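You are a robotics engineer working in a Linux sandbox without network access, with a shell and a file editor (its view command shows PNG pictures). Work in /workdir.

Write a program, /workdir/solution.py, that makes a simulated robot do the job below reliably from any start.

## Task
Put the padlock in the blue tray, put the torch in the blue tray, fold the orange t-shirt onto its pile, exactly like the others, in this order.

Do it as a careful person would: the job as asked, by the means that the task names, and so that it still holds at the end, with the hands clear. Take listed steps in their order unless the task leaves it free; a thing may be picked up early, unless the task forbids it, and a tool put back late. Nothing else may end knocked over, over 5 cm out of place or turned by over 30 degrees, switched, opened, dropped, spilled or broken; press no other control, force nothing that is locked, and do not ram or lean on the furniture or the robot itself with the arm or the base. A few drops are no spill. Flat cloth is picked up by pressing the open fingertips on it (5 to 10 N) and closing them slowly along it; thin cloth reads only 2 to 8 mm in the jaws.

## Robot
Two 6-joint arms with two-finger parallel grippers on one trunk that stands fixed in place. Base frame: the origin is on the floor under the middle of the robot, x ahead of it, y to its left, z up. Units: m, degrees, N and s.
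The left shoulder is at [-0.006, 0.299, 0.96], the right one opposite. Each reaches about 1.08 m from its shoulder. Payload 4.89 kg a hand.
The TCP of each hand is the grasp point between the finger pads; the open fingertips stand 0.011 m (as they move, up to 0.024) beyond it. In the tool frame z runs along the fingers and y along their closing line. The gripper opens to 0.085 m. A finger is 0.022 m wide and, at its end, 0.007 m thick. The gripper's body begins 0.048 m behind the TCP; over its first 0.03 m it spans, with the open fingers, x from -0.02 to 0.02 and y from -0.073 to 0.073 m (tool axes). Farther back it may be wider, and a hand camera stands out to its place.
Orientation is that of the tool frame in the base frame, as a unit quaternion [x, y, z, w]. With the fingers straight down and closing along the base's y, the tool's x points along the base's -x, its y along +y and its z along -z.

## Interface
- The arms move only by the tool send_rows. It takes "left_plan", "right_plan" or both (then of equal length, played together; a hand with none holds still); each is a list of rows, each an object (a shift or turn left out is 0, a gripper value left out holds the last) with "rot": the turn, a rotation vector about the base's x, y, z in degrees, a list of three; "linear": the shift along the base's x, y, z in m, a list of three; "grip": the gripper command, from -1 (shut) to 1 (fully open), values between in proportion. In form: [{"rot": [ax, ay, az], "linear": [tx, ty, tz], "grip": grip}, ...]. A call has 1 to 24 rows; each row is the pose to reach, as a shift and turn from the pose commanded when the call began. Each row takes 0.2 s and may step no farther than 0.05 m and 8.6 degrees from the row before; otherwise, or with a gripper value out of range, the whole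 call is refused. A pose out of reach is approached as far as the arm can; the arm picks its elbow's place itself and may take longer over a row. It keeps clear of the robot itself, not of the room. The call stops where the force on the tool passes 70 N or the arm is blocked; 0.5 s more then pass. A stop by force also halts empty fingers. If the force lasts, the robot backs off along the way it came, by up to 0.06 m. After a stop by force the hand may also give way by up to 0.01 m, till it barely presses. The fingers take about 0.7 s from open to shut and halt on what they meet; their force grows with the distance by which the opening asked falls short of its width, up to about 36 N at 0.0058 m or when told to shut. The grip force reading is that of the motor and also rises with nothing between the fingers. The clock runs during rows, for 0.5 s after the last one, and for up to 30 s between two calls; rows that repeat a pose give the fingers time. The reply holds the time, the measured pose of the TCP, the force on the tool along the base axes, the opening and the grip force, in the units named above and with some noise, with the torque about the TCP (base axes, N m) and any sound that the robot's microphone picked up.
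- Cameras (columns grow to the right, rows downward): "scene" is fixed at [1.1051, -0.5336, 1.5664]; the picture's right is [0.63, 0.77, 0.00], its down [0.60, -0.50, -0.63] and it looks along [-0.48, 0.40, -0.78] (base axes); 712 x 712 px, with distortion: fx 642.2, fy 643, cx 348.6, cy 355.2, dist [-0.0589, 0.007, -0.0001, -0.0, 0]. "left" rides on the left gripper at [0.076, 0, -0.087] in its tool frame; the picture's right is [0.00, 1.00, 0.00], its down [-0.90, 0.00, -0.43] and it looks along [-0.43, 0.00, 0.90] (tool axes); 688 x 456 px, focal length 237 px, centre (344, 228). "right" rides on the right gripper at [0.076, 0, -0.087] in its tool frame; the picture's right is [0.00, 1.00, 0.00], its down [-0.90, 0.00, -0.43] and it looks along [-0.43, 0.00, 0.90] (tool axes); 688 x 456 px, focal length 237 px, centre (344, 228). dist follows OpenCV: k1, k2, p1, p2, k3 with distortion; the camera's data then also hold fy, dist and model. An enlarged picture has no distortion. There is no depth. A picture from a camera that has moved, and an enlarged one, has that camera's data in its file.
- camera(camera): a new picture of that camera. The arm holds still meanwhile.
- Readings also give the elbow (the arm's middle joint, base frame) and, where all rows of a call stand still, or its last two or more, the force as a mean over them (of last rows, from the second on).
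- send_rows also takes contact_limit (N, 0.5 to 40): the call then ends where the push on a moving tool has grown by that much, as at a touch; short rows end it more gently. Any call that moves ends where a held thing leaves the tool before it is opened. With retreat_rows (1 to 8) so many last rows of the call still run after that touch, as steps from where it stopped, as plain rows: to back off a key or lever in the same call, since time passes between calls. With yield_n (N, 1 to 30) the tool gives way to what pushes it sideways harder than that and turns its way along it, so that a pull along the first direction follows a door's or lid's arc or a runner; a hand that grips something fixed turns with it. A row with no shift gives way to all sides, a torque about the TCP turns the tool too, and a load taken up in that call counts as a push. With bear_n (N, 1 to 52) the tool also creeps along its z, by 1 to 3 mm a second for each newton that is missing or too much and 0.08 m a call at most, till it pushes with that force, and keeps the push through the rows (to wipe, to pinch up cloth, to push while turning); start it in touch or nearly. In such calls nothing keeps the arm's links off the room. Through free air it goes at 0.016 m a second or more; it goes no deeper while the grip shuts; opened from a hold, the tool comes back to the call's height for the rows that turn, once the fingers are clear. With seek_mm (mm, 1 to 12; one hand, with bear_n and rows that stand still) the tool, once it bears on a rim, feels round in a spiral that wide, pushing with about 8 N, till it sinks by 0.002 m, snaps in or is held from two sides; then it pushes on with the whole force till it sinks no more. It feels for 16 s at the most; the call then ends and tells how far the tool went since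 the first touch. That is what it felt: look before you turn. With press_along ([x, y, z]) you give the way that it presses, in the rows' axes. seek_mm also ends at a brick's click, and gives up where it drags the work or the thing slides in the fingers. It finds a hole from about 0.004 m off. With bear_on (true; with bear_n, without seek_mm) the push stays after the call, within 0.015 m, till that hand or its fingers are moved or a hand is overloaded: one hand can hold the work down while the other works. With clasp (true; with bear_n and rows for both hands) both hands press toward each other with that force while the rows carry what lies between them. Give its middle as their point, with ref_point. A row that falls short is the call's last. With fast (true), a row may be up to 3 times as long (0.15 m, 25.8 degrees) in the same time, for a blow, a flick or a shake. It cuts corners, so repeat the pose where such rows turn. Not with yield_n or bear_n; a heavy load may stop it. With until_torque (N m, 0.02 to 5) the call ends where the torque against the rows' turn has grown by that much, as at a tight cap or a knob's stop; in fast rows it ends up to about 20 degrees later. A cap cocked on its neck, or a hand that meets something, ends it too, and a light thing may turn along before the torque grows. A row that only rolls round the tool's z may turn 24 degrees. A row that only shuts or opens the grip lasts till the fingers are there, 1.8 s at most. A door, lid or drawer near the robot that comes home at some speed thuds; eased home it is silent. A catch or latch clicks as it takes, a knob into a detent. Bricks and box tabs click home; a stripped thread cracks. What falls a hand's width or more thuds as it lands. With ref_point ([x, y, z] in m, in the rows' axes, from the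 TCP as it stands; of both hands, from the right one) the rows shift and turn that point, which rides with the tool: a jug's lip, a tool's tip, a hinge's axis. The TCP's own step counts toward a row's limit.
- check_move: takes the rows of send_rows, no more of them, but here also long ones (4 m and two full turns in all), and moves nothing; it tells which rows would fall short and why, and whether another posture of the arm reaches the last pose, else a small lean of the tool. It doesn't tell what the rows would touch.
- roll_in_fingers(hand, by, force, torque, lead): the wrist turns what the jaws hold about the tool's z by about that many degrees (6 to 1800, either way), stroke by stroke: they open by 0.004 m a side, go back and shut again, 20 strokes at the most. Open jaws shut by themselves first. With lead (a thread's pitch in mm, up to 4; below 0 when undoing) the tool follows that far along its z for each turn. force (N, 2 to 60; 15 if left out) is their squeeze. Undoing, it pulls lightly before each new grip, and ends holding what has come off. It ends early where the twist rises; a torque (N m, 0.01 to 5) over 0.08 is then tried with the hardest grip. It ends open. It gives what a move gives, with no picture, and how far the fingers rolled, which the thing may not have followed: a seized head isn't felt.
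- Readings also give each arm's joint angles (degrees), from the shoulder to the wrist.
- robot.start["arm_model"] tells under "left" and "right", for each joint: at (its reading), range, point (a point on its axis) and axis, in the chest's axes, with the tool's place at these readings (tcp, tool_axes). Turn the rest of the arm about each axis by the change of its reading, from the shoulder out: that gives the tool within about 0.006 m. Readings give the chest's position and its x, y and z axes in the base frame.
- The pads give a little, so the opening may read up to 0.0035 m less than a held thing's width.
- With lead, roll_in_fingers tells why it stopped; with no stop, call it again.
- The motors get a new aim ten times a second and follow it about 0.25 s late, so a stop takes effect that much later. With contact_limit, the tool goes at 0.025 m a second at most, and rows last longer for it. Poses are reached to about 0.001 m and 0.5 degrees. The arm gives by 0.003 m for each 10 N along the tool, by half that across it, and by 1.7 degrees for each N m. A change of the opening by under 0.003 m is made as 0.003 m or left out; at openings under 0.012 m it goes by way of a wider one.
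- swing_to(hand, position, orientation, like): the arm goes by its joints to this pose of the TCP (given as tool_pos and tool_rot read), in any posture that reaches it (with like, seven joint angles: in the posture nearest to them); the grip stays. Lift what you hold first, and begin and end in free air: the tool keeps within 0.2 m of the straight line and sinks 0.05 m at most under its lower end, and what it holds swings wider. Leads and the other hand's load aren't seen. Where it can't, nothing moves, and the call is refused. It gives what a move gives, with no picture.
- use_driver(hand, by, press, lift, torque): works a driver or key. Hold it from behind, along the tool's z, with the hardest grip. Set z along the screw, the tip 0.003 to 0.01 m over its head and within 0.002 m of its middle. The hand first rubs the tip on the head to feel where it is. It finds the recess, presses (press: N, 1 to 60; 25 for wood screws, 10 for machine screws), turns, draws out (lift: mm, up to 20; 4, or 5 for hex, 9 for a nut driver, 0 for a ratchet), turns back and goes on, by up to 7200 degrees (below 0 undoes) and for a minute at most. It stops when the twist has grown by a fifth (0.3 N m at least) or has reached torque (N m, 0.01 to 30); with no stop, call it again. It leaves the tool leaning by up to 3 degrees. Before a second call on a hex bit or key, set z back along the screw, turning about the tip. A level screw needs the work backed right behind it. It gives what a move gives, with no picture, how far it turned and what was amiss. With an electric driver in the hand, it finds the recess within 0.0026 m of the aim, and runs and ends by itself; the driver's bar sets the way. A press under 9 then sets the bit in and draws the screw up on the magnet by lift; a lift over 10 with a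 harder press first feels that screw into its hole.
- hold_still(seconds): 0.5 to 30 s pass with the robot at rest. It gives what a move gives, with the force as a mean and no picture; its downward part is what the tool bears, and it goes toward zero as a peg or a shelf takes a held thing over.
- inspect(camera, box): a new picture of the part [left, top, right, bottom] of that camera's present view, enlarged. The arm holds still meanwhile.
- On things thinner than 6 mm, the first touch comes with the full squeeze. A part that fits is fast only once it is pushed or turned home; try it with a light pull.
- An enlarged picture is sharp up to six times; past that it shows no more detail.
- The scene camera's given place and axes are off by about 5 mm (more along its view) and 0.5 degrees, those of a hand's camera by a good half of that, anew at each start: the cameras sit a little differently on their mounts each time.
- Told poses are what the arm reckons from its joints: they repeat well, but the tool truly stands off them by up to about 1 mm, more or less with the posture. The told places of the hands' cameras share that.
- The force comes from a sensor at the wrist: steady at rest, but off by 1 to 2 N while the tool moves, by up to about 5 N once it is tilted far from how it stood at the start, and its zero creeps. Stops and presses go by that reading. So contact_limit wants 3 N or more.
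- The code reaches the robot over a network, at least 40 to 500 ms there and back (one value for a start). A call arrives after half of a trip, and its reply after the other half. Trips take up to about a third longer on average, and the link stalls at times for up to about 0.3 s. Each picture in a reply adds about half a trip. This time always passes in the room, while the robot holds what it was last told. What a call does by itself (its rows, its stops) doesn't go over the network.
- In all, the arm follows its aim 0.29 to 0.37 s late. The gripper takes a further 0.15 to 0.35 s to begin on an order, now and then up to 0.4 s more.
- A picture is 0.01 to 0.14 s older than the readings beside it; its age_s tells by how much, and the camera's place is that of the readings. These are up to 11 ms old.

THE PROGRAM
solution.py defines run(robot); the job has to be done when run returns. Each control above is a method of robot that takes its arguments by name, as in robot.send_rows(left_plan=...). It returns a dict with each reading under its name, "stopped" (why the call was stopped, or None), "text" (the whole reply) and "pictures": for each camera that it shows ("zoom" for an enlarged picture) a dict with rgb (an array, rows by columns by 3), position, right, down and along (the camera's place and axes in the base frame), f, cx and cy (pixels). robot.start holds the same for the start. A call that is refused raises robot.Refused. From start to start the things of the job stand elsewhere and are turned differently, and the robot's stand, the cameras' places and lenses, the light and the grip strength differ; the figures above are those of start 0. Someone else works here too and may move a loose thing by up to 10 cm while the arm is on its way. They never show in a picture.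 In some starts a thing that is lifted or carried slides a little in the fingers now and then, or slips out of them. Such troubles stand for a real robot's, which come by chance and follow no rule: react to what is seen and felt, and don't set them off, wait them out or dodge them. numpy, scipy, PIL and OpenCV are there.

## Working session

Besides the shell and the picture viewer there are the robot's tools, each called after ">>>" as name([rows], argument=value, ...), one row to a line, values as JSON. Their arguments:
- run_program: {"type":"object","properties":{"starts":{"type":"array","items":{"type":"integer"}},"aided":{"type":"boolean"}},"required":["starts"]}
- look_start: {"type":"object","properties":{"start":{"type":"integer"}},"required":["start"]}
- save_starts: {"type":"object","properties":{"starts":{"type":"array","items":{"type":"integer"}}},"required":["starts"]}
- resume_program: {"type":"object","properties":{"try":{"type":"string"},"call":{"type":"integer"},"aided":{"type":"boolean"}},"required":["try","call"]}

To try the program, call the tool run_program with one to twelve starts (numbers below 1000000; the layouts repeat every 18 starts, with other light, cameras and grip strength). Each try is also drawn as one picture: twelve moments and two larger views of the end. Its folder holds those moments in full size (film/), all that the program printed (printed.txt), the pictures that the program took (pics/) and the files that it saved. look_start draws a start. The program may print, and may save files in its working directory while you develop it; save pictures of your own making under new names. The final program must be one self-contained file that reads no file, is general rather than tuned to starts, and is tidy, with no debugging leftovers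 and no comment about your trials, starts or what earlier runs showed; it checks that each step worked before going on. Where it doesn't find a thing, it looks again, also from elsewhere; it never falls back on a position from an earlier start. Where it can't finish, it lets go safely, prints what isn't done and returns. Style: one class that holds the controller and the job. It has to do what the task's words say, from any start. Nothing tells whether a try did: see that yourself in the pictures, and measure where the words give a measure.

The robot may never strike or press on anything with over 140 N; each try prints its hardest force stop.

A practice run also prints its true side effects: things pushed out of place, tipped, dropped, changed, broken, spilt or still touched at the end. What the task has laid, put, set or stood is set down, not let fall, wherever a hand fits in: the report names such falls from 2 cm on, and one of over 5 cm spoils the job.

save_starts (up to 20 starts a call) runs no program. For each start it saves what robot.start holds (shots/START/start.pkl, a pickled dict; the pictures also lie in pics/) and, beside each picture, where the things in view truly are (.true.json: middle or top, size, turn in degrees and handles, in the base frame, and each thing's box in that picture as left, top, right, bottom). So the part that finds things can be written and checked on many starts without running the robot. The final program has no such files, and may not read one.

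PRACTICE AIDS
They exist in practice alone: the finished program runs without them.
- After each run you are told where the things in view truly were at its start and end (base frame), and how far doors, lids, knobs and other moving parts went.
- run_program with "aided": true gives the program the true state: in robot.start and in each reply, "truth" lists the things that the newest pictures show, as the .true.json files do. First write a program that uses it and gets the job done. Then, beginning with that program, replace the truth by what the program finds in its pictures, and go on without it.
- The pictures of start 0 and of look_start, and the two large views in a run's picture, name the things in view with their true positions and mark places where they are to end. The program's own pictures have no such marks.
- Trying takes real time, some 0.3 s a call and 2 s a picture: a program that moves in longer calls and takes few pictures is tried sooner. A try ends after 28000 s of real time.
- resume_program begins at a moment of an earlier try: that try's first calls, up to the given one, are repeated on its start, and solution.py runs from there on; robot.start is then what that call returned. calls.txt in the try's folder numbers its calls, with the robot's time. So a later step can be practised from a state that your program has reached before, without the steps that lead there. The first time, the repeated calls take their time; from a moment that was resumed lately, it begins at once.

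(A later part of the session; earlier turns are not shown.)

```bash
cd /workdir; sed -n 1,520p core.py
```

```text
"""Puts the padlock and the torch in the blue tray, then folds the orange t-shirt onto its pile."""
import cv2
import numpy as np
from scipy import ndimage
from scipy.spatial.transform import Rotation as Rot

HANDS = ("left", "right")
SIDE = {"left": 1, "right": -1}
OTHER = {"left": "right", "right": "left"}
UP = np.array([0.0, 0.0, 1.0])
TABLE = 0.74
OPEN = 0.085
JOINT_LOW = np.array([-165, -90, 8, -60, 14, -170])
JOINT_HIGH = np.array([165, 107, 155, 268, 160, 170])
FINGER_OUTLINE = np.array([(0, 456), (95, 340), (165, 322), (208, 283), (238, 257), (272, 257), (272, 298),
                           (247, 347), (258, 400), (285, 377), (344, 377), (344, 456)])
THINGS = {"padlock": dict(height=0.019, width=0.042, length=0.038, overhang=0.015),
          "torch": dict(height=0.028, width=0.042, length=0.062, overhang=0.0)}
TRAY_RIM, TRAY_FLOOR, TRAY_INSIDE = 0.035, 0.004, np.array([0.16, 0.12])
CARRY = 0.046
PILE_LENGTH, PILE_WIDTH, PILE_HEIGHT = 0.35, 0.28, 0.03
SHIRT_LENGTH, NECK_DEPTH = 0.68, 0.025
COLLAR_SHOWS = 0.013
HALF_NECK = np.array([(0, 0), (0.001, 0.02), (0.006, 0.042), (0.014, 0.06), (0.024, 0.075), (0.009, 0.089), (-0.016, 0.16)])


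class Setback(Exception):
    """A step did not work out; the caller looks again and starts over."""


# ---------------------------------------------------------------- geometry

def unit(v):
    v = np.asarray(v, float)
    return v / (np.linalg.norm(v) + 1e-12)


def at(p, z):
    return np.array([p[0], p[1], z], float)


def heading(v):
    return np.degrees(np.arctan2(v[1], v[0]))


def toward(angle):
    return np.array([np.cos(np.radians(angle)), np.sin(np.radians(angle)), 0.0])


def wrap(angle, period=360):
    return (angle + period / 2) % period - period / 2


def gap(a, b):
    return float(np.hypot(a[0] - b[0], a[1] - b[1]))


def turned(yaw=0.0, lean=0.0):
    """Fingers down, closing across the heading yaw, their tips leaning toward it."""
    return Rot.from_euler("ZY", [yaw, 180 - lean], degrees=True)


def shoulder(hand):
    return np.array([0.06, 0.42 * SIDE[hand], 0.96])


def joints(hand, position, rotation):
    """The arm's six angles for a tool pose, elbow up, or None beyond its reach."""
    side, axes = SIDE[hand], rotation.as_matrix()
    along = axes[:, 2]
    wrist = position - 0.242 * along - shoulder(hand)
    radius = np.hypot(wrist[0], wrist[1])
    if radius < 0.2:
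        return None
    swing = np.arctan2(wrist[1], wrist[0]) + side * np.arcsin(0.134 / radius)
    outward = np.array([np.cos(swing), np.sin(swing), 0.0])
    sideways = np.array([-outward[1], outward[0], 0.0])
    rise = np.arctan2(along @ outward, -along[2])
    link = outward * np.cos(rise) + UP * np.sin(rise)
    out, up = wrist @ outward - 0.1 * np.cos(rise), wrist[2] - 0.1 * np.sin(rise)
    bend = (out ** 2 + up ** 2 - 0.425 ** 2 - 0.392 ** 2) / (2 * 0.425 * 0.392)
    if abs(bend) > 1:
        return None
    elbow = np.arccos(bend)
    lift = np.arctan2(out, up) - np.arctan2(0.392 * np.sin(elbow), 0.425 + 0.392 * np.cos(elbow))
    roll = np.arctan2(side * (link @ axes[:, 1]) * -1, -link @ axes[:, 0])
    return np.degrees([-side * swing, lift, elbow, rise + lift + elbow, np.arccos(-side * along @ sideways), roll])


def reachable(hand, position, rotation, elbow=8):
    q = joints(hand, position, rotation)
    return q is not None and q[2] > elbow and bool(np.all(q > JOINT_LOW) and np.all(q < JOINT_HIGH))


def attitude(hand, position, rotation):
    """A rotation as the fingers' lean along x and y and their twist, counted within the wrist's range."""
    along = rotation.apply(UP)
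    lean = np.degrees(np.arccos(np.clip(-along[2], -1, 1))) * unit(along[:2])
    upright = Rot.from_rotvec([lean[1], -lean[0], 0], degrees=True).inv() * rotation
    outward = heading(position - shoulder(hand)) + 10 * SIDE[hand]
    return np.array([*lean, outward + wrap(heading(upright.apply([-1.0, 0, 0])) - outward)])


def from_attitude(values):
    values = np.asarray(values, float)
    x, y, twist = np.moveaxis(values, -1, 0)
    return (Rot.from_rotvec(np.stack([y, -x, 0 * x], -1), degrees=True)
            * Rot.from_euler("ZY", np.stack([twist, 0 * twist + 180], -1), degrees=True))


def held(hand, position, twist, least=0.0):
    """The nearest pose with this twist; it leans outward no more than the arm's reach calls for."""
    outward = unit((np.array(position, float) - shoulder(hand))[:2])
    leans = np.arange(least, 80, 4.0)
    rotations = from_attitude(np.column_stack([np.outer(leans, outward), np.full(len(leans), twist)]))
    for short in np.arange(0, 0.5, 0.01):
        place = position - short * at(outward, 0)
        for elbow in (32, 14):
            for index in range(len(leans)):
                if reachable(hand, place, rotations[index], elbow):
                    return place, rotations[index]
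    raise Setback("a place is out of reach")


def tips_at(hand, spot, twist, least=0.0):
    """The pose that holds the shut fingertips at spot."""
    rotation = held(hand, spot + 0.02 * UP, twist, least)[1]
    lean = np.degrees(np.arccos(min(1, -rotation.apply(UP)[2])))
    return held(hand, spot - tip_length(0) * rotation.apply(UP), twist, lean)


def span(z):
    """How far from its shoulder's axis a hand can hold cloth at this height."""
    return np.sqrt(1.045 ** 2 - (z - 0.93) ** 2)


def farthest(hand, y, z):
    """The greatest x at which a hand can hold cloth at this y and height."""
    return shoulder(hand)[0] + np.sqrt(max(0, span(z) ** 2 - (y - shoulder(hand)[1]) ** 2))


def pinch_pose(hand, spot, closing, opening, prefer=0.0, floor=TABLE):
    """The pose with both fingertips on the floor at spot, closing as nearly as may be along that heading."""
    outward = heading(at(spot, 0) - shoulder(hand))
    for swerve in sorted(range(-90, 90, 10), key=abs):
        for yaw in sorted((closing + swerve + 90, closing + swerve - 90), key=lambda a: abs(wrap(a - prefer))):
            for lean in range(0, 45, 4):
                rotation = turned(yaw, lean * np.sign(np.cos(np.radians(yaw - outward))))
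                position = tcp_for(at(spot, floor), rotation, opening)
                if (reachable(hand, position, rotation, 20) and reachable(hand, position + 0.06 * UP, rotation, 12)
                        and abs(joints(hand, position, rotation)[5]) < 150):
                    return position, rotation
    raise Setback("a place is out of reach")


def tip_length(opening):
    """How far the fingertips stand beyond the TCP at this opening."""
    return 0.024 - 0.057 + np.sqrt(0.057 ** 2 - (opening / 2 - 0.005) ** 2)


def tcp_for(spot, rotation, opening):
    """The TCP at which the lowest edge of the fingertips is at spot."""
    along, across = rotation.apply(UP), rotation.apply([1.0, 0.0, 0.0])
    return spot - along * tip_length(opening) + 0.011 * across * np.clip(across[2] * 8, -1, 1)


# ---------------------------------------------------------------- pictures

def project(picture, points):
    rays = points - picture["position"]
    depth = rays @ picture["along"]
    ahead = np.maximum(depth, 1e-3)
    x, y = rays @ picture["right"] / ahead, rays @ picture["down"] / ahead
    if "dist" in picture:
        r2 = np.minimum(x * x + y * y, 3)
        stretch = 1 + picture["dist"][0] * r2 + picture["dist"][1] * r2 ** 2
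        x, y = x * stretch, y * stretch
    column = np.where(depth > 1e-3, picture["cx"] + picture["f"] * x - 0.5, -1e4)
    return np.stack([column, picture["cy"] + picture.get("fy", picture["f"]) * y - 0.5], -1)


def plan_view(picture, low, high, cell, z=TABLE):
    """The picture laid on the level z: rows run along x, columns along y, from the corner low."""
    x, y = np.meshgrid(np.arange(low[0], high[0], cell), np.arange(low[1], high[1], cell), indexing="ij")
    pixels = project(picture, np.stack([x, y, np.full_like(x, z)], -1)).astype(np.float32)
    clear = picture.get("clear", np.ones(picture["rgb"].shape[:2], np.uint8))
    return dict(rgb=cv2.remap(picture["rgb"], pixels, None, cv2.INTER_LINEAR),
                seen=cv2.remap(clear, pixels, None, cv2.INTER_NEAREST) > 0,
                low=np.array(low[:2], float), cell=cell, x=x, y=y)


def channels(view):
    return cv2.split(cv2.GaussianBlur(view["rgb"], (0, 0), 0.8).astype(np.float32))


def colour_mask(view, name, darkness=0.55):
    r, g, b = channels(view)
    if name == "cloth":
        mask = (r > 1.5 * g) & (r > 1.8 * b) & (r - g > 12) & (g > 0.75 * b)
    elif name == "tray":
        mask = (b > 1.5 * r) & (b > 1.2 * g) & (b - r > 14)
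    elif name == "padlock":
        mask = (g > 1.4 * b) & (r > 0.95 * g) & (r < 1.55 * g) & (g - b > 16)
    else:
        plain = view["seen"] & (np.abs(r - b) < 0.25 * g)
        grey = np.percentile(g[plain], 60) if plain.any() else 0
        mask = (g < darkness * grey) & (np.abs(r - b) < 8 + 0.25 * g) & ~grown(colour_mask(view, "tray"), 1)
    return mask & view["seen"]


def pieces(view, mask, least):
    """The mask's connected parts of at least that area, holes filled, the largest first."""
    outlines = cv2.findContours(mask.astype(np.uint8), cv2.RETR_EXTERNAL, cv2.CHAIN_APPROX_NONE)[0]
    found = []
    for outline in outlines:
        area = cv2.contourArea(outline) * view["cell"] ** 2
        if area >= least:
            filled = cv2.drawContours(np.zeros(mask.shape, np.uint8), [outline], 0, 1, -1) > 0
            found.append(dict(area=area, mask=filled, outline=view["low"] + outline[:, 0, ::-1] * view["cell"]))
    return sorted(found, key=lambda piece: -piece["area"])


def rectangle(points):
    """The least rectangle round the points: its middle, the heading of its long side, length and width."""
    middle, (first, second), angle = cv2.minAreaRect((points * 1000).astype(np.float32))
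    if first < second:
        first, second, angle = second, first, angle + 90
    return dict(middle=np.array(middle) / 1000, yaw=wrap(angle, 180), length=first / 1000, width=second / 1000)


def patch(view, middle, yaw, length, width):
    """The cells of a view that lie in a rectangle."""
    c, s = toward(yaw)[:2]
    dx, dy = view["x"] - middle[0], view["y"] - middle[1]
    return (np.abs(dx * c + dy * s) < length / 2) & (np.abs(dy * c - dx * s) < width / 2)


def grown(mask, cells):
    size = 2 * int(cells) + 1
    return cv2.dilate(mask.astype(np.uint8), cv2.getStructuringElement(cv2.MORPH_ELLIPSE, (size, size))) > 0


def shrunk(mask, cells):
    return ~grown(~mask, cells)


def find_tray(picture, low, high, cell):
    view = plan_view(picture, low, high, cell, TABLE + TRAY_RIM)
    for piece in pieces(view, shrunk(grown(colour_mask(view, "tray"), 2), 2), 0.012):
        box = rectangle(piece["outline"])
        if 0.155 < box["length"] < 0.21 and 0.115 < box["width"] < 0.17:
            return box
    return None


def refit_tray(picture, tray):
    """The tray's place from a picture that shows only a part of it, or None if it shows too little."""
    view = plan_view(picture, tray["middle"] - 0.24, tray["middle"] + 0.24, 0.002, TABLE + TRAY_RIM)
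    blue = colour_mask(view, "tray")
    for piece in pieces(view, blue, 0.002):
        blue |= piece["mask"]
    votes = np.where(blue, 1, -1).astype(np.float32) * view["seen"]
    middle = np.array(votes.shape) // 2
    best = (0.003 / 0.002 ** 2, None)
    for turn in (0, -3, 3, -6, 6, -10, 10, -15, 15, -21, 21, -28, 28):
        shape = patch(view, view["low"] + middle * 0.002, tray["yaw"] + turn, 0.17, 0.13)
        shape = shape[middle[0] - 55:middle[0] + 56, middle[1] - 55:middle[1] + 56]
        score = cv2.matchTemplate(votes, shape.astype(np.float32), cv2.TM_CCORR)
        rows, columns = np.indices(score.shape) + 55
        score -= 2 * np.hypot(rows - middle[0], columns - middle[1]) + 6 * abs(turn)
        index = np.unravel_index(np.argmax(score), score.shape)
        if score[index] > best[0]:
            best = (score[index], dict(tray, middle=view["low"] + (np.array(index) + 55) * 0.002, yaw=tray["yaw"] + turn))
    return best[1]


def find_thing(picture, name, low, high, cell):
    """The padlock's body or the torch: its middle and the heading of its length."""
    size = THINGS[name]
    view = plan_view(picture, low, high, cell, TABLE + size["height"] - 0.002)
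    r, g, b = channels(view)
    masks = [shrunk(grown(colour_mask(view, name, darkness), 0.003 / cell), 0.003 / cell)
             for darkness in ((0.55, 0.44, 0.35, 0.28) if name == "torch" else (None,))]
    best = None
    for piece in (piece for mask in masks for piece in pieces(view, mask, 0.3 * size["width"] * size["length"])):
        box = rectangle(piece["outline"])
        box["misfit"] = (abs(box["length"] - max(size["length"], size["width"]))
                         + abs(box["width"] - min(size["length"], size["width"])))
        inside = np.all(box["middle"] > view["low"] + 0.03) and np.all(box["middle"] < np.array(high) - 0.03)
        if box["misfit"] > 0.05 or not inside or (grown(piece["mask"], 2) & ~view["seen"]).any():
            continue
        if name == "torch":
            top = patch(view, box["middle"], box["yaw"], 0.8 * box["length"], 0.7 * box["width"])
            lens = top & (np.minimum(r, b) > 2 * np.percentile(g[top], 25) + 10)
            if lens.sum() * cell ** 2 < 0.00012:
                box["misfit"] += 0.03
        if box["misfit"] < (0.05 if best is None else best["misfit"]):
            best = box
    if best is not None and name == "padlock":
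        brass = grown(masks[0], 0.003 / cell)
        edges = np.hypot(cv2.Sobel(r, -1, 1, 0), cv2.Sobel(r, -1, 0, 1)) * ~brass
        best["yaw"] = max((best["yaw"] + turn for turn in (0, 90, 180, 270)), key=lambda yaw: np.percentile(edges[
            patch(view, best["middle"] + 0.036 * toward(yaw)[:2], yaw, 0.022, 0.034)], 60))
    return best


def find_pile(picture, low, high, cell, yaws=range(-90, 90, 5), height=PILE_HEIGHT):
    """The folded pile: the place where a rectangle of its size covers smooth cloth and has bare table round it."""
    view = plan_view(picture, low, high, cell, TABLE + height)
    cloth = colour_mask(view, "cloth")
    shade = np.log(channels(view)[0] + 10)
    rough = cv2.blur(np.abs(shade - cv2.blur(shade, (5, 5))) * shrunk(cloth, 3), (5, 5)) > 0.02
    inner = np.where(cloth, np.where(rough, -0.5, 1), -1).astype(np.float32) * view["seen"]
    outer = (view["seen"] & ~cloth).astype(np.float32)
    reach = int(0.27 / cell)
    inner, outer = (cv2.copyMakeBorder(votes, *[reach] * 4, cv2.BORDER_CONSTANT) for votes in (inner, outer))
    steps = np.arange(-reach, reach + 1) * cell
    stencil = dict(zip("xy", np.meshgrid(steps, steps, indexing="ij")))
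    best = (0.7 * PILE_LENGTH * PILE_WIDTH / cell ** 2, None)
    for yaw in yaws:
        body = patch(stencil, (0, 0), yaw, PILE_LENGTH, PILE_WIDTH)
        rim = patch(stencil, (0, 0), yaw, PILE_LENGTH + 0.06, PILE_WIDTH + 0.06) & ~body
        score = (cv2.matchTemplate(inner, body.astype(np.float32), cv2.TM_CCORR)
                 + cv2.matchTemplate(outer, rim.astype(np.float32), cv2.TM_CCORR) / 2)
        index = np.unravel_index(np.argmax(score), score.shape)
        if score[index] > best[0]:
            best = (score[index], dict(middle=view["low"] + np.array(index) * cell, yaw=float(yaw),
                                       length=PILE_LENGTH, width=PILE_WIDTH))
    return best[1]


def corners(box):
    along, across = toward(box["yaw"])[:2] * box["length"] / 2, toward(box["yaw"] + 90)[:2] * box["width"] / 2
    return box["middle"] + np.array([along + across, along - across, -along - across, -along + across])


def find_near_edge(views):
    """The x of the table's edge on the robot's side: the nearest long straight step in brightness."""
    steps = []
    for view in views:
        grey = np.log(channels(view)[1] + 8)
        step = np.zeros_like(grey)
        step[2:-2] = np.clip(grey[4:] - grey[:-4], -0.15, 0.15)
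        steps.append(np.where(shrunk(view["seen"], 3), step, 0))
    profile = np.abs(np.hstack(steps).sum(axis=1))
    xs = views[0]["x"][:, 0]
    profile[xs > 0.72] = 0
    profile = ndimage.uniform_filter1d(profile, 3)
    return float(xs[np.argmax(profile)])


def find_left_end(picture, edge, tray):
    """The y at which the table ends beyond the tray."""
    y = tray["middle"][1]
    view = plan_view(picture, (edge + 0.03, y + 0.1), (edge + 0.45, y + 0.75), 0.0025)
    grey = np.log(channels(view)[1] + 8)
    step = np.zeros_like(grey)
    step[:, 2:-2] = np.clip(grey[:, 4:] - grey[:, :-4], -0.15, 0.15)
    profile = np.abs((step * shrunk(view["seen"], 3)).mean(axis=0))
    return float(view["y"][0, np.argmax(profile > 0.6 * profile.max())])


def trace(line, spacing):
    """Evenly spaced points along a polyline."""
    lengths = np.concatenate([[0], np.cumsum(np.linalg.norm(np.diff(line, axis=0), axis=1))])
    steps = np.arange(spacing / 2, lengths[-1], spacing)
    return np.column_stack([np.interp(steps, lengths, line[:, axis]) for axis in (0, 1)])


def lookup(view, values, points):
    cells = np.rint((points - view["low"]) / view["cell"]).astype(int)
    return values[np.clip(cells[..., 0], 0, values.shape[0] - 1), np.clip(cells[..., 1], 0, values.shape[1] - 1)]


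def placed(frame, along, across=0.0):
    """The point at these offsets from a frame's origin."""
    return frame["middle"] + along * toward(frame["yaw"])[:2] + across * toward(frame["yaw"] + 90)[:2]


def extreme(outline, direction):
    return outline[np.argmax(outline @ np.asarray(direction, float)[:2])]


def find_neck(view, expected, spread=40):
    """Where the outline fits the back neckline with its two peaks: its middle, the heading it opens to, the misfit."""
    shape = trace(np.vstack([HALF_NECK[:0:-1] * (1, -1), HALF_NECK]), 0.007)
    tangents = np.gradient(shape, axis=0)
    normals = tangents[:, ::-1] * (1, -1) / np.linalg.norm(tangents, axis=1, keepdims=True)
    probes = np.stack([shape + 0.005 * normals, shape - 0.005 * normals])
    mask = view["shirt"]["mask"]
    distance = (ndimage.distance_transform_edt(~mask) - ndimage.distance_transform_edt(mask)) * view["cell"]
    distance[~view["known"]] = np.nan

    def best_of(anchors, yaws):
        axes = np.array([[toward(yaw)[:2], toward(yaw + 90)[:2]] for yaw in yaws])
        values = lookup(view, distance, anchors[:, None, None, None] + probes @ axes[:, None])
        misses = (np.abs(values[:, :, 0] - 0.006) + np.abs(values[:, :, 1] + 0.006)) / 2
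        misfit = np.nan_to_num(np.minimum(misses, 0.01), nan=0.007).mean(axis=2)
        anchor, turn = np.unravel_index(np.argmin(misfit), misfit.shape)
        return dict(middle=anchors[anchor], yaw=float(yaws[turn]), misfit=float(misfit[anchor, turn]))

    rough = best_of(view["shirt"]["outline"][::2], expected + np.arange(-spread, spread + 1, 4))
    shifts = np.mgrid[-3:4, -3:4].reshape(2, -1).T * 0.0015
    return best_of(rough["middle"] + shifts, rough["yaw"] + np.arange(-3, 4))


def on_shirt(neck, down, across=0.0):
    """The point of the shirt that lies this far down from the neck's peaks and across from its middle."""
    return placed(neck, NECK_DEPTH - down, across)


def find_collar(picture, guess, reach, z):
    """The neck's frame near a guess, by the dark seam of the front collar, with that seam's contrast."""
    cell, size = 0.0015, 80
    view = plan_view(picture, guess["middle"] - reach - size * cell, guess["middle"] + reach + size * cell, cell, z)
    shade = np.log(view["rgb"][..., 0] + np.float32(10))
    dips = np.clip(cv2.GaussianBlur(shade, (0, 0), 3.5) - cv2.GaussianBlur(shade, (0, 0), 0.8), -0.035, 0.035)
    angles = np.radians(np.linspace(-72, 72, 120))[:, None]
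    seam = placed(dict(guess, middle=0), 0.02 - 0.103 * np.cos(angles), 0.087 * np.sin(angles))
    stencil = np.zeros((2 * size + 1, 2 * size + 1), np.float32)
    np.add.at(stencil, tuple(np.rint(seam / cell).astype(int).T + size), 1 / len(seam))
    score = cv2.matchTemplate(dips * shrunk(colour_mask(view, "cloth"), 4), stencil, cv2.TM_CCORR)
    index = np.unravel_index(np.argmax(score), score.shape)
    return dict(middle=view["low"] + (np.array(index) + size) * cell, yaw=guess["yaw"], contrast=float(score[index]))


def covers(view, neck, top, bottom, width):
    """Whether the shirt fills this stretch down from its neck, as far as that can be seen."""
    body = patch(view, on_shirt(neck, (top + bottom) / 2), neck["yaw"], bottom - top, width) & view["known"]
    return body.any() and view["shirt"]["mask"][body].mean() > 0.98


def find_flat_shirt(view):
    """The neck's frame if the whole body lies spread out with the collar to the right, else None."""
    neck, mask = find_neck(view, -90), view["shirt"]["mask"]
    points = np.column_stack([view["x"][mask], view["y"][mask]])
    for _ in range(2):
        lower = np.abs(in_frame(neck, points)[:, 0] + 0.48) < 0.14
        if not lower.any():
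            return None
        neck["yaw"] = heading(neck["middle"] - points[lower].mean(axis=0))
    return neck if neck["misfit"] < 0.006 and covers(view, neck, 0.07, 0.63, 0.41) else None


def find_corners(view, leg=0.036):
    """The outline's sharp convex corners, each with the points that follow it along either side."""
    outline = view["shirt"]["outline"]
    ring = trace(ndimage.gaussian_filter1d(np.vstack([outline, outline[:1]]), 1.5, axis=0, mode="wrap"), 0.003)
    reach = int(leg / 0.003)
    arriving, leaving = ring - np.roll(ring, reach, 0), np.roll(ring, -reach, 0) - ring
    turn = wrap(heading(leaving.T) - heading(arriving.T))
    turn *= np.sign(turn.sum())
    sharpest = (turn == ndimage.maximum_filter1d(turn, 2 * reach, mode="wrap")) & (turn > 50)
    return [dict(tip=ring[index], turn=turn[index], sides=(np.roll(ring, -index, 0), np.roll(ring, -index - 1, 0)[::-1]))
            for index in np.flatnonzero(sharpest & lookup(view, view["known"], ring))]


def find_hem_corner(view, other):
    """The corner that a straight edge of the hem's length joins to the other corner, or None."""
    found = []
    for corner in find_corners(view):
        line = other[:2] - corner["tip"]
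        for side in corner["sides"]:
            leg = side[:42] - corner["tip"]
            swerve = abs(wrap(heading(leg[-1]) - heading(line)))
            bend = np.abs(leg @ toward(heading(leg[-1]) + 90)[:2]).max()
            if 0.22 < np.linalg.norm(line) < 0.5 and 55 < corner["turn"] < 125 and swerve < 20 and bend < 0.012:
                found.append((swerve + abs(corner["turn"] - 90) / 2, len(found), corner["tip"]))
    return min(found)[2] if found else None


def inward_at(view, spot, radius=0.06):
    """The direction in which the cloth lies from a point of its outline."""
    near = view["shirt"]["mask"] & (np.hypot(view["x"] - spot[0], view["y"] - spot[1]) < radius)
    return unit([view["x"][near].mean() - spot[0], view["y"][near].mean() - spot[1]])


def nearest_on(outline, spot):
    return outline[np.argmin(np.linalg.norm(outline - spot, axis=1))]


def in_frame(frame, points):
    return (points - frame["middle"]) @ np.array([toward(frame["yaw"])[:2], toward(frame["yaw"] + 90)[:2]]).T


def side_of(outline, frame, side, stations):
    """How far the outline reaches to this side of a frame's axis, at these stations along it."""
    along, across = in_frame(frame, outline).T
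    near = np.abs(along - np.asarray(stations)[:, None]) < 0.008
    return side * np.where(near, side * across, -np.inf).max(axis=1)


def lower_end(outline, neck, stations):
    """How far down from the neck's peaks the outline ends, at these stations across the shirt."""
    return NECK_DEPTH + side_of(outline, dict(neck, yaw=neck["yaw"] + 90), 1, stations)


class Job:
    def __init__(self, robot):
        self.robot = robot
        self.now = robot.start
        self.edge = None
        self.tray = None
        self.pile = None
        self.homes = None
        self.end = self.low = self.high = self.centre = None

    # ------------------------------------------------------------ moving

    def position(self, hand):
        return np.array(self.now[hand + "_tool_pos"])

    def rotation(self, hand):
        return Rot.from_quat(self.now[hand + "_tool_rot"])

    def opening(self, hand):
        return self.now[hand + "_gripper_width"]

    def force(self, hand):
        return np.array(self.now.get(hand + "_mean force", self.now[hand + "_contact_force"]))
```

```bash
cd /workdir; sed -n 520,860p core.py
```

```text
        return np.array(self.now.get(hand + "_mean force", self.now[hand + "_contact_force"]))

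    def send(self, **plan):
        self.now = self.robot.send_rows(**plan)
        return self.now["stopped"]

    def move(self, step=0.048, rest=0, **ways):
        """Goes through waypoints (position, rotation, opening); None keeps a value. Returns why it stopped."""
        options = {key: ways.pop(key) for key in list(ways) if key not in HANDS}
        ways = {hand: way if isinstance(way, list) else [way] for hand, way in ways.items()}
        turn = 8.2
        if step > 0.05:
            options["fast"] = True
            turn = min(22.0, 200 * step)
        poses = {hand: [(self.position(hand), self.rotation(hand), None)] for hand in ways}
        for index in range(max(map(len, ways.values()))):
            legs, count = {}, 1
            for hand, way in ways.items():
                position, rotation, opening = (*(way[index] if index < len(way) else ()), None, None, None)[:3]
                start, facing = poses[hand][-1][:2]
                position = start if position is None else np.array(position, float)
                first, last = attitude(hand, start, facing), attitude(hand, position, facing if rotation is None else rotation)
                probe = from_attitude(np.linspace(first, last, 9))
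                legs[hand] = (start, position, first, last, opening)
                count = max(count, int(np.ceil(np.linalg.norm(position - start) / step)),
                            int(np.ceil(8 * np.degrees((probe[1:] * probe[:-1].inv()).magnitude().max()) / turn)))
            for hand, (start, position, first, last, opening) in legs.items():
                poses[hand] += [(start + (position - start) * share, from_attitude(first + (last - first) * share), opening)
                                for share in np.arange(1, count + 1) / count]
        return self.play({hand: way[1:] + [(*way[-1][:2], None)] * rest for hand, way in poses.items()}, options)

    def play(self, poses, options):
        total = len(next(iter(poses.values())))
        origin = {hand: (self.position(hand), self.rotation(hand)) for hand in poses}
        for first in range(0, total, 24):
            plan = {}
            for hand in poses:
                start, facing = origin[hand]
                rows = plan[hand + "_plan"] = []
                for position, rotation, opening in poses[hand][first:first + 24]:
                    rows.append({"linear": (position - start).tolist(),
                                 "rot": (rotation * facing.inv()).as_rotvec(degrees=True).tolist()})
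                    if opening is not None:
                        rows[-1]["grip"] = float(np.clip(2 * opening / OPEN - 1, -1, 1))
                    origin[hand] = (position, rotation)
            if self.send(**plan, **options):
                break
        return self.now["stopped"]

    def travel(self, **goals):
        return self.move(0.1, **goals)

    def twist(self, hand):
        return attitude(hand, self.position(hand), self.rotation(hand))[2]

    def grip(self, hand, opening):
        return self.move(**{hand: (None, None, opening)})

    # ------------------------------------------------------------ looking

    def picture(self, camera):
        picture = dict(self.robot.camera(camera=camera)["pictures"][camera])
        if camera in HANDS:
            clear = np.ones(picture["rgb"].shape[:2], np.uint8)
            if self.opening(camera) > OPEN - 0.006:
                mirrored = np.array([clear.shape[1], 0]) + FINGER_OUTLINE * (-1, 1)
                cv2.fillPoly(clear, [FINGER_OUTLINE], 0)
                cv2.fillPoly(clear, [mirrored], 0)
            else:
                clear[232:] = 0
            picture["clear"] = clear
        return picture

    def viewpoint(self, hand, spot, height, yaw=0.0):
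        """A pose that holds the hand's camera as nearly as it can straight over the spot."""
        away = unit(at(spot, 0) - at(shoulder(hand), 0))
        for back in np.arange(0, 0.7, 0.02):
            camera = at(spot, TABLE + height) - back * away
            slant = np.degrees(np.arctan2(back * away @ toward(yaw), height))
            for extra in (-8, -3):
                rotation = turned(yaw, slant + extra)
                position = camera - rotation.apply([0.076, 0, -0.087])
                if reachable(hand, position, rotation, 18):
                    return position, rotation, OPEN
        raise Setback("no place to look from")

    def park(self, hand):
        return np.array([0.5, 0.55 * SIDE[hand], 1.2]), turned(0, 10), OPEN

    def survey(self):
        """Finds the table's edge, the tray and the pile from above."""
        self.travel(**{hand: (np.array([0.6, y, 1.33]), turned(0, 8), OPEN)
                       for hand, y in (("left", 0.3), ("right", -0.5))})
        pictures = {hand: self.picture(hand) for hand in HANDS}
        self.edge = find_near_edge([plan_view(pictures[hand], (0.36, y - 0.4), (0.76, y + 0.4), 0.0025)
                                    for hand, y in (("left", 0.1), ("right", -0.4))])
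        return pictures

    # ------------------------------------------------------------ padlock and torch

    def nearer_hand(self, spot):
        return "left" if spot[1] > -0.12 else "right"

    def search(self, finder, pictures=()):
        """Runs a finder over the table on the given pictures, then on new ones from other places."""
        low, high = (self.edge - 0.02, -1.1), (self.edge + 0.6, 0.95)
        for picture in pictures:
            found = finder(picture, low, high, 0.002)
            if found:
                return found
        for hand, y in (("left", 0.3), ("left", 0.6), ("left", 0.0), ("right", -0.3), ("right", -0.7)):
            self.travel(**{hand: self.viewpoint(hand, (self.edge + 0.2, y), 0.45), OTHER[hand]: self.park(OTHER[hand])})
            found = finder(self.picture(hand), low, high, 0.002) or finder(self.picture("scene"), low, high, 0.002)
            if found:
                return found
        return None

    def look_closely(self, hand, finder, rough, height):
        """Looks from straight above, again while the thing is not under the camera."""
        for _ in range(3):
            self.travel(**{hand: self.viewpoint(hand, rough["middle"], height)})
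            found = finder(self.picture(hand), rough["middle"] - 0.22, rough["middle"] + 0.22, 0.001)
            if found is None:
                raise Setback("lost sight of it")
            if gap(found["middle"], rough["middle"]) < 0.03:
                break
            rough = found
        return found

    def carry_plan(self, hand, thing, spot, yaw):
        """The tool's rotations for taking a thing and for setting it down level, its length along yaw."""
        best = None
        for lean in (0, 8, -8, 16, -16, 24, -24, 32, -32):
            for take in (thing["yaw"], thing["yaw"] + 180):
                for put in (yaw, yaw + 180):
                    poses = [(at(place, TABLE + rise), turned(angle, lean))
                             for place, angle in ((thing["middle"], take), (spot, put)) for rise in (0.02, 0.12)]
                    if all(reachable(hand, *pose, 20) for pose in poses):
                        cost = 8 * abs(lean) + sum(abs(joints(hand, *pose)[5]) for pose in poses) / 8
                        if best is None or cost < best[0]:
                            best = (cost, poses[0][1], poses[2][1])
        if best is None:
            raise Setback("out of reach")
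        return best[1:]

    def beyond_tray(self, name, thing):
        """How far a thing stands out over the tray's inside, along the tray and across it."""
        size = THINGS[name]
        footprint = dict(middle=placed(thing, size["overhang"]), yaw=thing["yaw"],
                         length=size["length"] + 2 * size["overhang"] - 0.01, width=size["width"] - 0.012)
        points = in_frame(self.tray, corners(footprint))
        return (points - np.clip(points, -TRAY_INSIDE / 2, TRAY_INSIDE / 2)).sum(axis=0) / 2

    def nudge(self, hand, thing, excess):
        """Sweeps a thing that leans on the tray's rim into the tray with the fingertips."""
        outward = unit(placed(self.tray, *excess) - self.tray["middle"])
        rim = placed(self.tray, *np.where(excess == 0, in_frame(self.tray, placed(thing, 0.01)), np.sign(excess) * TRAY_INSIDE / 2))
        poses = [pinch_pose(hand, rim + out * outward, heading(outward) + 90, 0.025, floor=TABLE + TRAY_RIM + 0.002)
                 for out in (0.055, -0.008)]
        self.travel(**{hand: (poses[0][0] + 0.05 * UP, poses[0][1], 0.025)})
        self.move(**{hand: poses[0]}, contact_limit=6)
        self.move(**{hand: poses[1]}, contact_limit=8)
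        self.move(**{hand: (self.position(hand) + 0.08 * UP,)})

    def tray_spot(self, end):
        along = toward(90 + wrap(self.tray["yaw"] - 90, 180))[:2]
        return self.tray["middle"] + 0.033 * end * along

    def put_in_tray(self, name, end, pictures):
        def finder(picture, low, high, cell):
            return find_thing(picture, name, low, high, cell)

        thing, tray = self.search(finder, pictures), self.search(find_tray, pictures)
        if thing is None or tray is None:
            raise Setback(f"the {name} or the tray is not to be seen")
        hand = self.nearer_hand((thing["middle"] + tray["middle"]) / 2)
        if self.position(OTHER[hand])[1] * SIDE[hand] > -0.4:
            self.travel(**{OTHER[hand]: self.park(OTHER[hand])})
        self.tray = self.look_closely(hand, find_tray, tray, 0.3)
        thing = self.look_closely(hand, finder, thing, 0.24)
        excess = self.beyond_tray(name, thing)
        if np.abs(excess).max() < 0.002:
            return
        if np.all(np.abs(in_frame(self.tray, thing["middle"])) < TRAY_INSIDE / 2 + 0.01):
            self.nudge(hand, thing, excess)
            raise Setback(f"the {name} leaned on the tray's rim")
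        take, put = self.carry_plan(hand, thing, self.tray_spot(end), self.tray["yaw"] + 90)
        self.pick_up(hand, name, thing, take, finder)
        self.set_down(hand, name, end, put, (put * take.inv()).apply(toward(thing["yaw"]))[:2])
        self.travel(**{hand: self.viewpoint(hand, self.tray["middle"], 0.3)})
        picture = self.picture(hand)
        self.tray = refit_tray(picture, self.tray) or self.tray
        thing = finder(picture, self.tray["middle"] - 0.2, self.tray["middle"] + 0.2, 0.001)
        if thing is None or np.abs(self.beyond_tray(name, thing)).max() > 0.002:
            raise Setback(f"the {name} is not in the tray")

    def grasp_point(self, name, place, rotation, floor):
        """The TCP for holding a thing that lies at place, with the fingertips just clear of its floor."""
        along = rotation.apply(UP)
        height = tcp_for(at(place, floor + 0.004), rotation, THINGS[name]["width"])[2]
        middle = at(place, floor + THINGS[name]["height"] / 2 + 0.002)
        return middle + along * (height - middle[2]) / along[2]

    def pick_up(self, hand, name, thing, take, finder):
        width = THINGS[name]["width"]
        grasp = self.grasp_point(name, thing["middle"], take, TABLE)
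        self.travel(**{hand: (grasp + 0.07 * UP, take, OPEN)})
        again = finder(self.picture(hand), thing["middle"] - 0.15, thing["middle"] + 0.15, 0.001)
        if again is None or gap(again["middle"], thing["middle"]) > 0.012:
            raise Setback(f"the {name} has been moved")
        self.move(**{hand: [(grasp + 0.05 * UP, take, width + 0.022), (grasp + 0.032 * UP, take)]}, rest=1)
        touched = self.move(**{hand: (grasp, take)}, contact_limit=6)
        if not touched:
            self.grip(hand, 0)
        if touched or abs(self.opening(hand) - width) > 0.007:
            self.move(**{hand: [(None, None, width + 0.022), (grasp + 0.1 * UP, take)]})
            raise Setback(f"the {name} did not come between the jaws")
        self.carry(hand, name, [(grasp + 0.02 * UP, take), (grasp + CARRY * UP, take)])

    def set_down(self, hand, name, end, put, pointing):
        """Carries the thing just over the tray's rim, checks where the tray is now, and lowers it to a touch."""
        for _ in range(4):
            place = self.tray_spot(end) - THINGS[name]["overhang"] * pointing
            goal = self.grasp_point(name, place, put, TABLE + TRAY_FLOOR)
            self.carry(hand, name, (goal + (CARRY - TRAY_FLOOR) * UP, put))
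            tray = refit_tray(self.picture(hand), self.tray) or self.tray_from_afar(OTHER[hand])
            if gap(tray["middle"], self.tray["middle"]) < 0.008 and abs(wrap(tray["yaw"] - self.tray["yaw"], 180)) < 5:
                break
            twist = Rot.from_euler("z", wrap(tray["yaw"] - self.tray["yaw"], 180), degrees=True)
            put, pointing, self.tray = twist * put, twist.apply(at(pointing, 0))[:2], tray
        self.move(**{hand: (goal - 0.004 * UP, put)}, contact_limit=5)
        if self.opening(hand) > 0.02 and self.position(hand)[2] > goal[2] + 0.018:
            self.move(**{hand: (self.position(hand) + 0.006 * UP,)})
            inward = unit(at(self.tray["middle"] - place, 0))
            self.move(**{hand: (self.position(hand) + 0.012 * inward,)})
            self.move(**{hand: (goal + 0.012 * inward - 0.004 * UP, put)}, contact_limit=5)
        here = self.position(hand)
        self.move(**{hand: [(None, None, THINGS[name]["width"] + 0.012), (), (here + 0.02 * UP,), (here + 0.1 * UP,)]})

    def tray_from_afar(self, hand):
        tray = find_tray(self.picture("scene"), self.tray["middle"] - 0.3, self.tray["middle"] + 0.3, 0.002)
        return tray or self.tray

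    def carry(self, hand, name, way):
        self.move(**{hand: way})
        if self.now["stopped"] or self.opening(hand) < THINGS[name]["width"] - 0.01:
            if self.opening(hand) > THINGS[name]["width"] - 0.01:
                self.move(**{hand: (self.position(hand) - CARRY * UP,)}, contact_limit=5)
            self.move(**{hand: [(None, None, THINGS[name]["width"] + 0.015), (self.position(hand) + 0.1 * UP,)]})
            raise Setback(f"the {name} slipped out of the jaws")

    # ------------------------------------------------------------ cloth

    def cloth_view(self, *pictures, z=TABLE + 0.005):
        """A plan of the table with the shirt's outline; the pile's place is left out."""
        low, high = (self.edge - 0.1, self.low - 0.3), (self.edge + 0.7, self.high + 0.2)
        view, nearest = None, None
        for picture in pictures:
            part, camera = plan_view(picture, low, high, 0.0025, z), picture["position"]
            raised = camera[:2] + (corners(self.pile) - camera[:2]) * (camera[2] - z) / (camera[2] - TABLE - PILE_HEIGHT)
            hull = cv2.convexHull(((np.vstack([raised, corners(self.pile)]) - low) / 0.0025)[:, ::-1].astype(np.int32))
            part["seen"] &= ~grown(cv2.fillConvexPoly(np.zeros(part["seen"].shape, np.uint8), hull, 1), 7)
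            distance = np.where(part["seen"], np.hypot(part["x"] - camera[0], part["y"] - camera[1]), np.inf)
            if view is None:
                view, nearest = part, distance
            else:
                view["rgb"][distance < nearest] = part["rgb"][distance < nearest]
                view["seen"] |= part["seen"]
        view["seen"] &= view["x"] > self.edge
        view["known"] = shrunk(view["seen"], 4)
        found = pieces(view, grown(shrunk(colour_mask(view, "cloth"), 1), 1), 0.004)
        if not found:
            raise Setback("the shirt is not to be seen")
        view["shirt"] = found[0]
        return view

    def slide_tray(self, shift):
        """Takes the tray by the rim at its left end and slides it over the table."""
        along = toward(90 + wrap(self.tray["yaw"] - 90, 180))
        rim = at(self.tray["middle"], TABLE + TRAY_RIM + 0.011) + 0.083 * along
        goal = rim + at(shift, 0)
        rotation = next(turned(heading(along) - 90, lean) for lean in range(0, 44, 4)
                        if all(reachable("left", place + rise * UP, turned(heading(along) - 90, lean), 20)
                               for place in (rim, goal) for rise in (0, 0.06)))
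        self.travel(left=[(rim + 0.06 * UP, rotation, 0.03), (), ()])
        self.move(left=(rim + 0.025 * UP,))
        if not self.move(left=(rim,), contact_limit=8):
            self.grip("left", 0)
            if 0.001 < self.opening("left") < 0.012:
                self.move(0.03, left=[(goal,), ()])
                self.tray = dict(self.tray, middle=self.tray["middle"] + shift)
        self.move(0.03, left=[(None, None, 0.03), (), (self.position("left") + 0.06 * UP,)])

    def move_tray(self, goal):
        for _ in range(4):
            self.tray = self.look_closely("left", find_tray, self.tray, 0.3)
            if gap(self.tray["middle"], goal) < 0.02:
                return
            self.slide_tray(goal - self.tray["middle"])
        raise Setback("the tray does not slide")

    def look_at_pile(self, guess, height=PILE_HEIGHT):
        self.travel(right=self.viewpoint("right", guess["middle"], 0.46), rest=1)
        picture = self.picture("right")
        low, high = guess["middle"] - 0.34, guess["middle"] + 0.34
        rough = find_pile(picture, low, high, 0.005, guess["yaw"] + np.arange(-45, 46, 5), height)
        if rough is None:
            raise Setback("the pile is not to be seen")
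        self.pile = find_pile(picture, low, high, 0.0025, rough["yaw"] + np.arange(-4, 5), height) or rough

    def slide_pile(self, goal, loaded):
        """Slides the pile along an arc: by pressing on its top, or by pushing its side once the shirt is on it."""
        pile, turn = self.pile, goal["yaw"] - self.pile["yaw"]
        course = heading(goal["middle"] - pile["middle"]) - pile["yaw"] - turn / 2
        length = gap(goal["middle"], pile["middle"]) / np.sinc(turn / 360)
        turn = np.clip(turn, -125 * length, 125 * length)
        slant = wrap(course, 90)
        if loaded and abs(slant) > 28:
            length *= np.cos(np.radians(slant)) / np.cos(np.radians(28))
            course, slant = course - slant + 28 * np.sign(slant), 28 * np.sign(slant)
        contact = -0.045 * np.radians(turn) / length * toward(course + 90)[:2]
        twist = heading(at(pile["middle"] + goal["middle"], 0) / 2 - shoulder("right")) - turn / 2
        if loaded:
            normal, half = toward(course - slant)[:2], np.array([PILE_LENGTH, PILE_WIDTH]) / 2
            contact -= toward(course)[:2] * (contact @ normal + half @ np.abs(normal)) / np.cos(np.radians(slant))
            contact = np.where(np.abs(normal) > 0.5, contact - 0.011 * normal, np.clip(contact, 0.06 - half, half - 0.06))
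            twist += wrap(pile["yaw"] + course - slant - twist, 180)
        shares = np.linspace(0, 1, 9)
        frames = [dict(yaw=pile["yaw"] + share * turn, middle=pile["middle"] + share * length * np.sinc(share * turn / 360)
                       * toward(pile["yaw"] + course + share * turn / 2)[:2]) for share in shares]
        spots = [at(placed(frame, *contact), TABLE + (0.004 if loaded else PILE_HEIGHT)) for frame in frames]
        outward = heading(spots[4] - shoulder("right")) - turn / 2
        for lean in range(0, 40, 3):
            rotations = [from_attitude([*lean * toward(outward + share * turn)[:2], twist + share * turn]) for share in shares]
            way = [(tcp_for(spot, rotation, OPEN) + 0.046 * abs(rotation.apply([0, 1.0, 0])[2]) * UP, rotation)
                   for spot, rotation in zip(spots, rotations)]
            if all(reachable("right", *pose, 16) for pose in way):
                break
        else:
            raise Setback("the pile is out of reach")
        behind = -0.025 * toward(pile["yaw"] + course - slant) if loaded else 0.006 * UP
```

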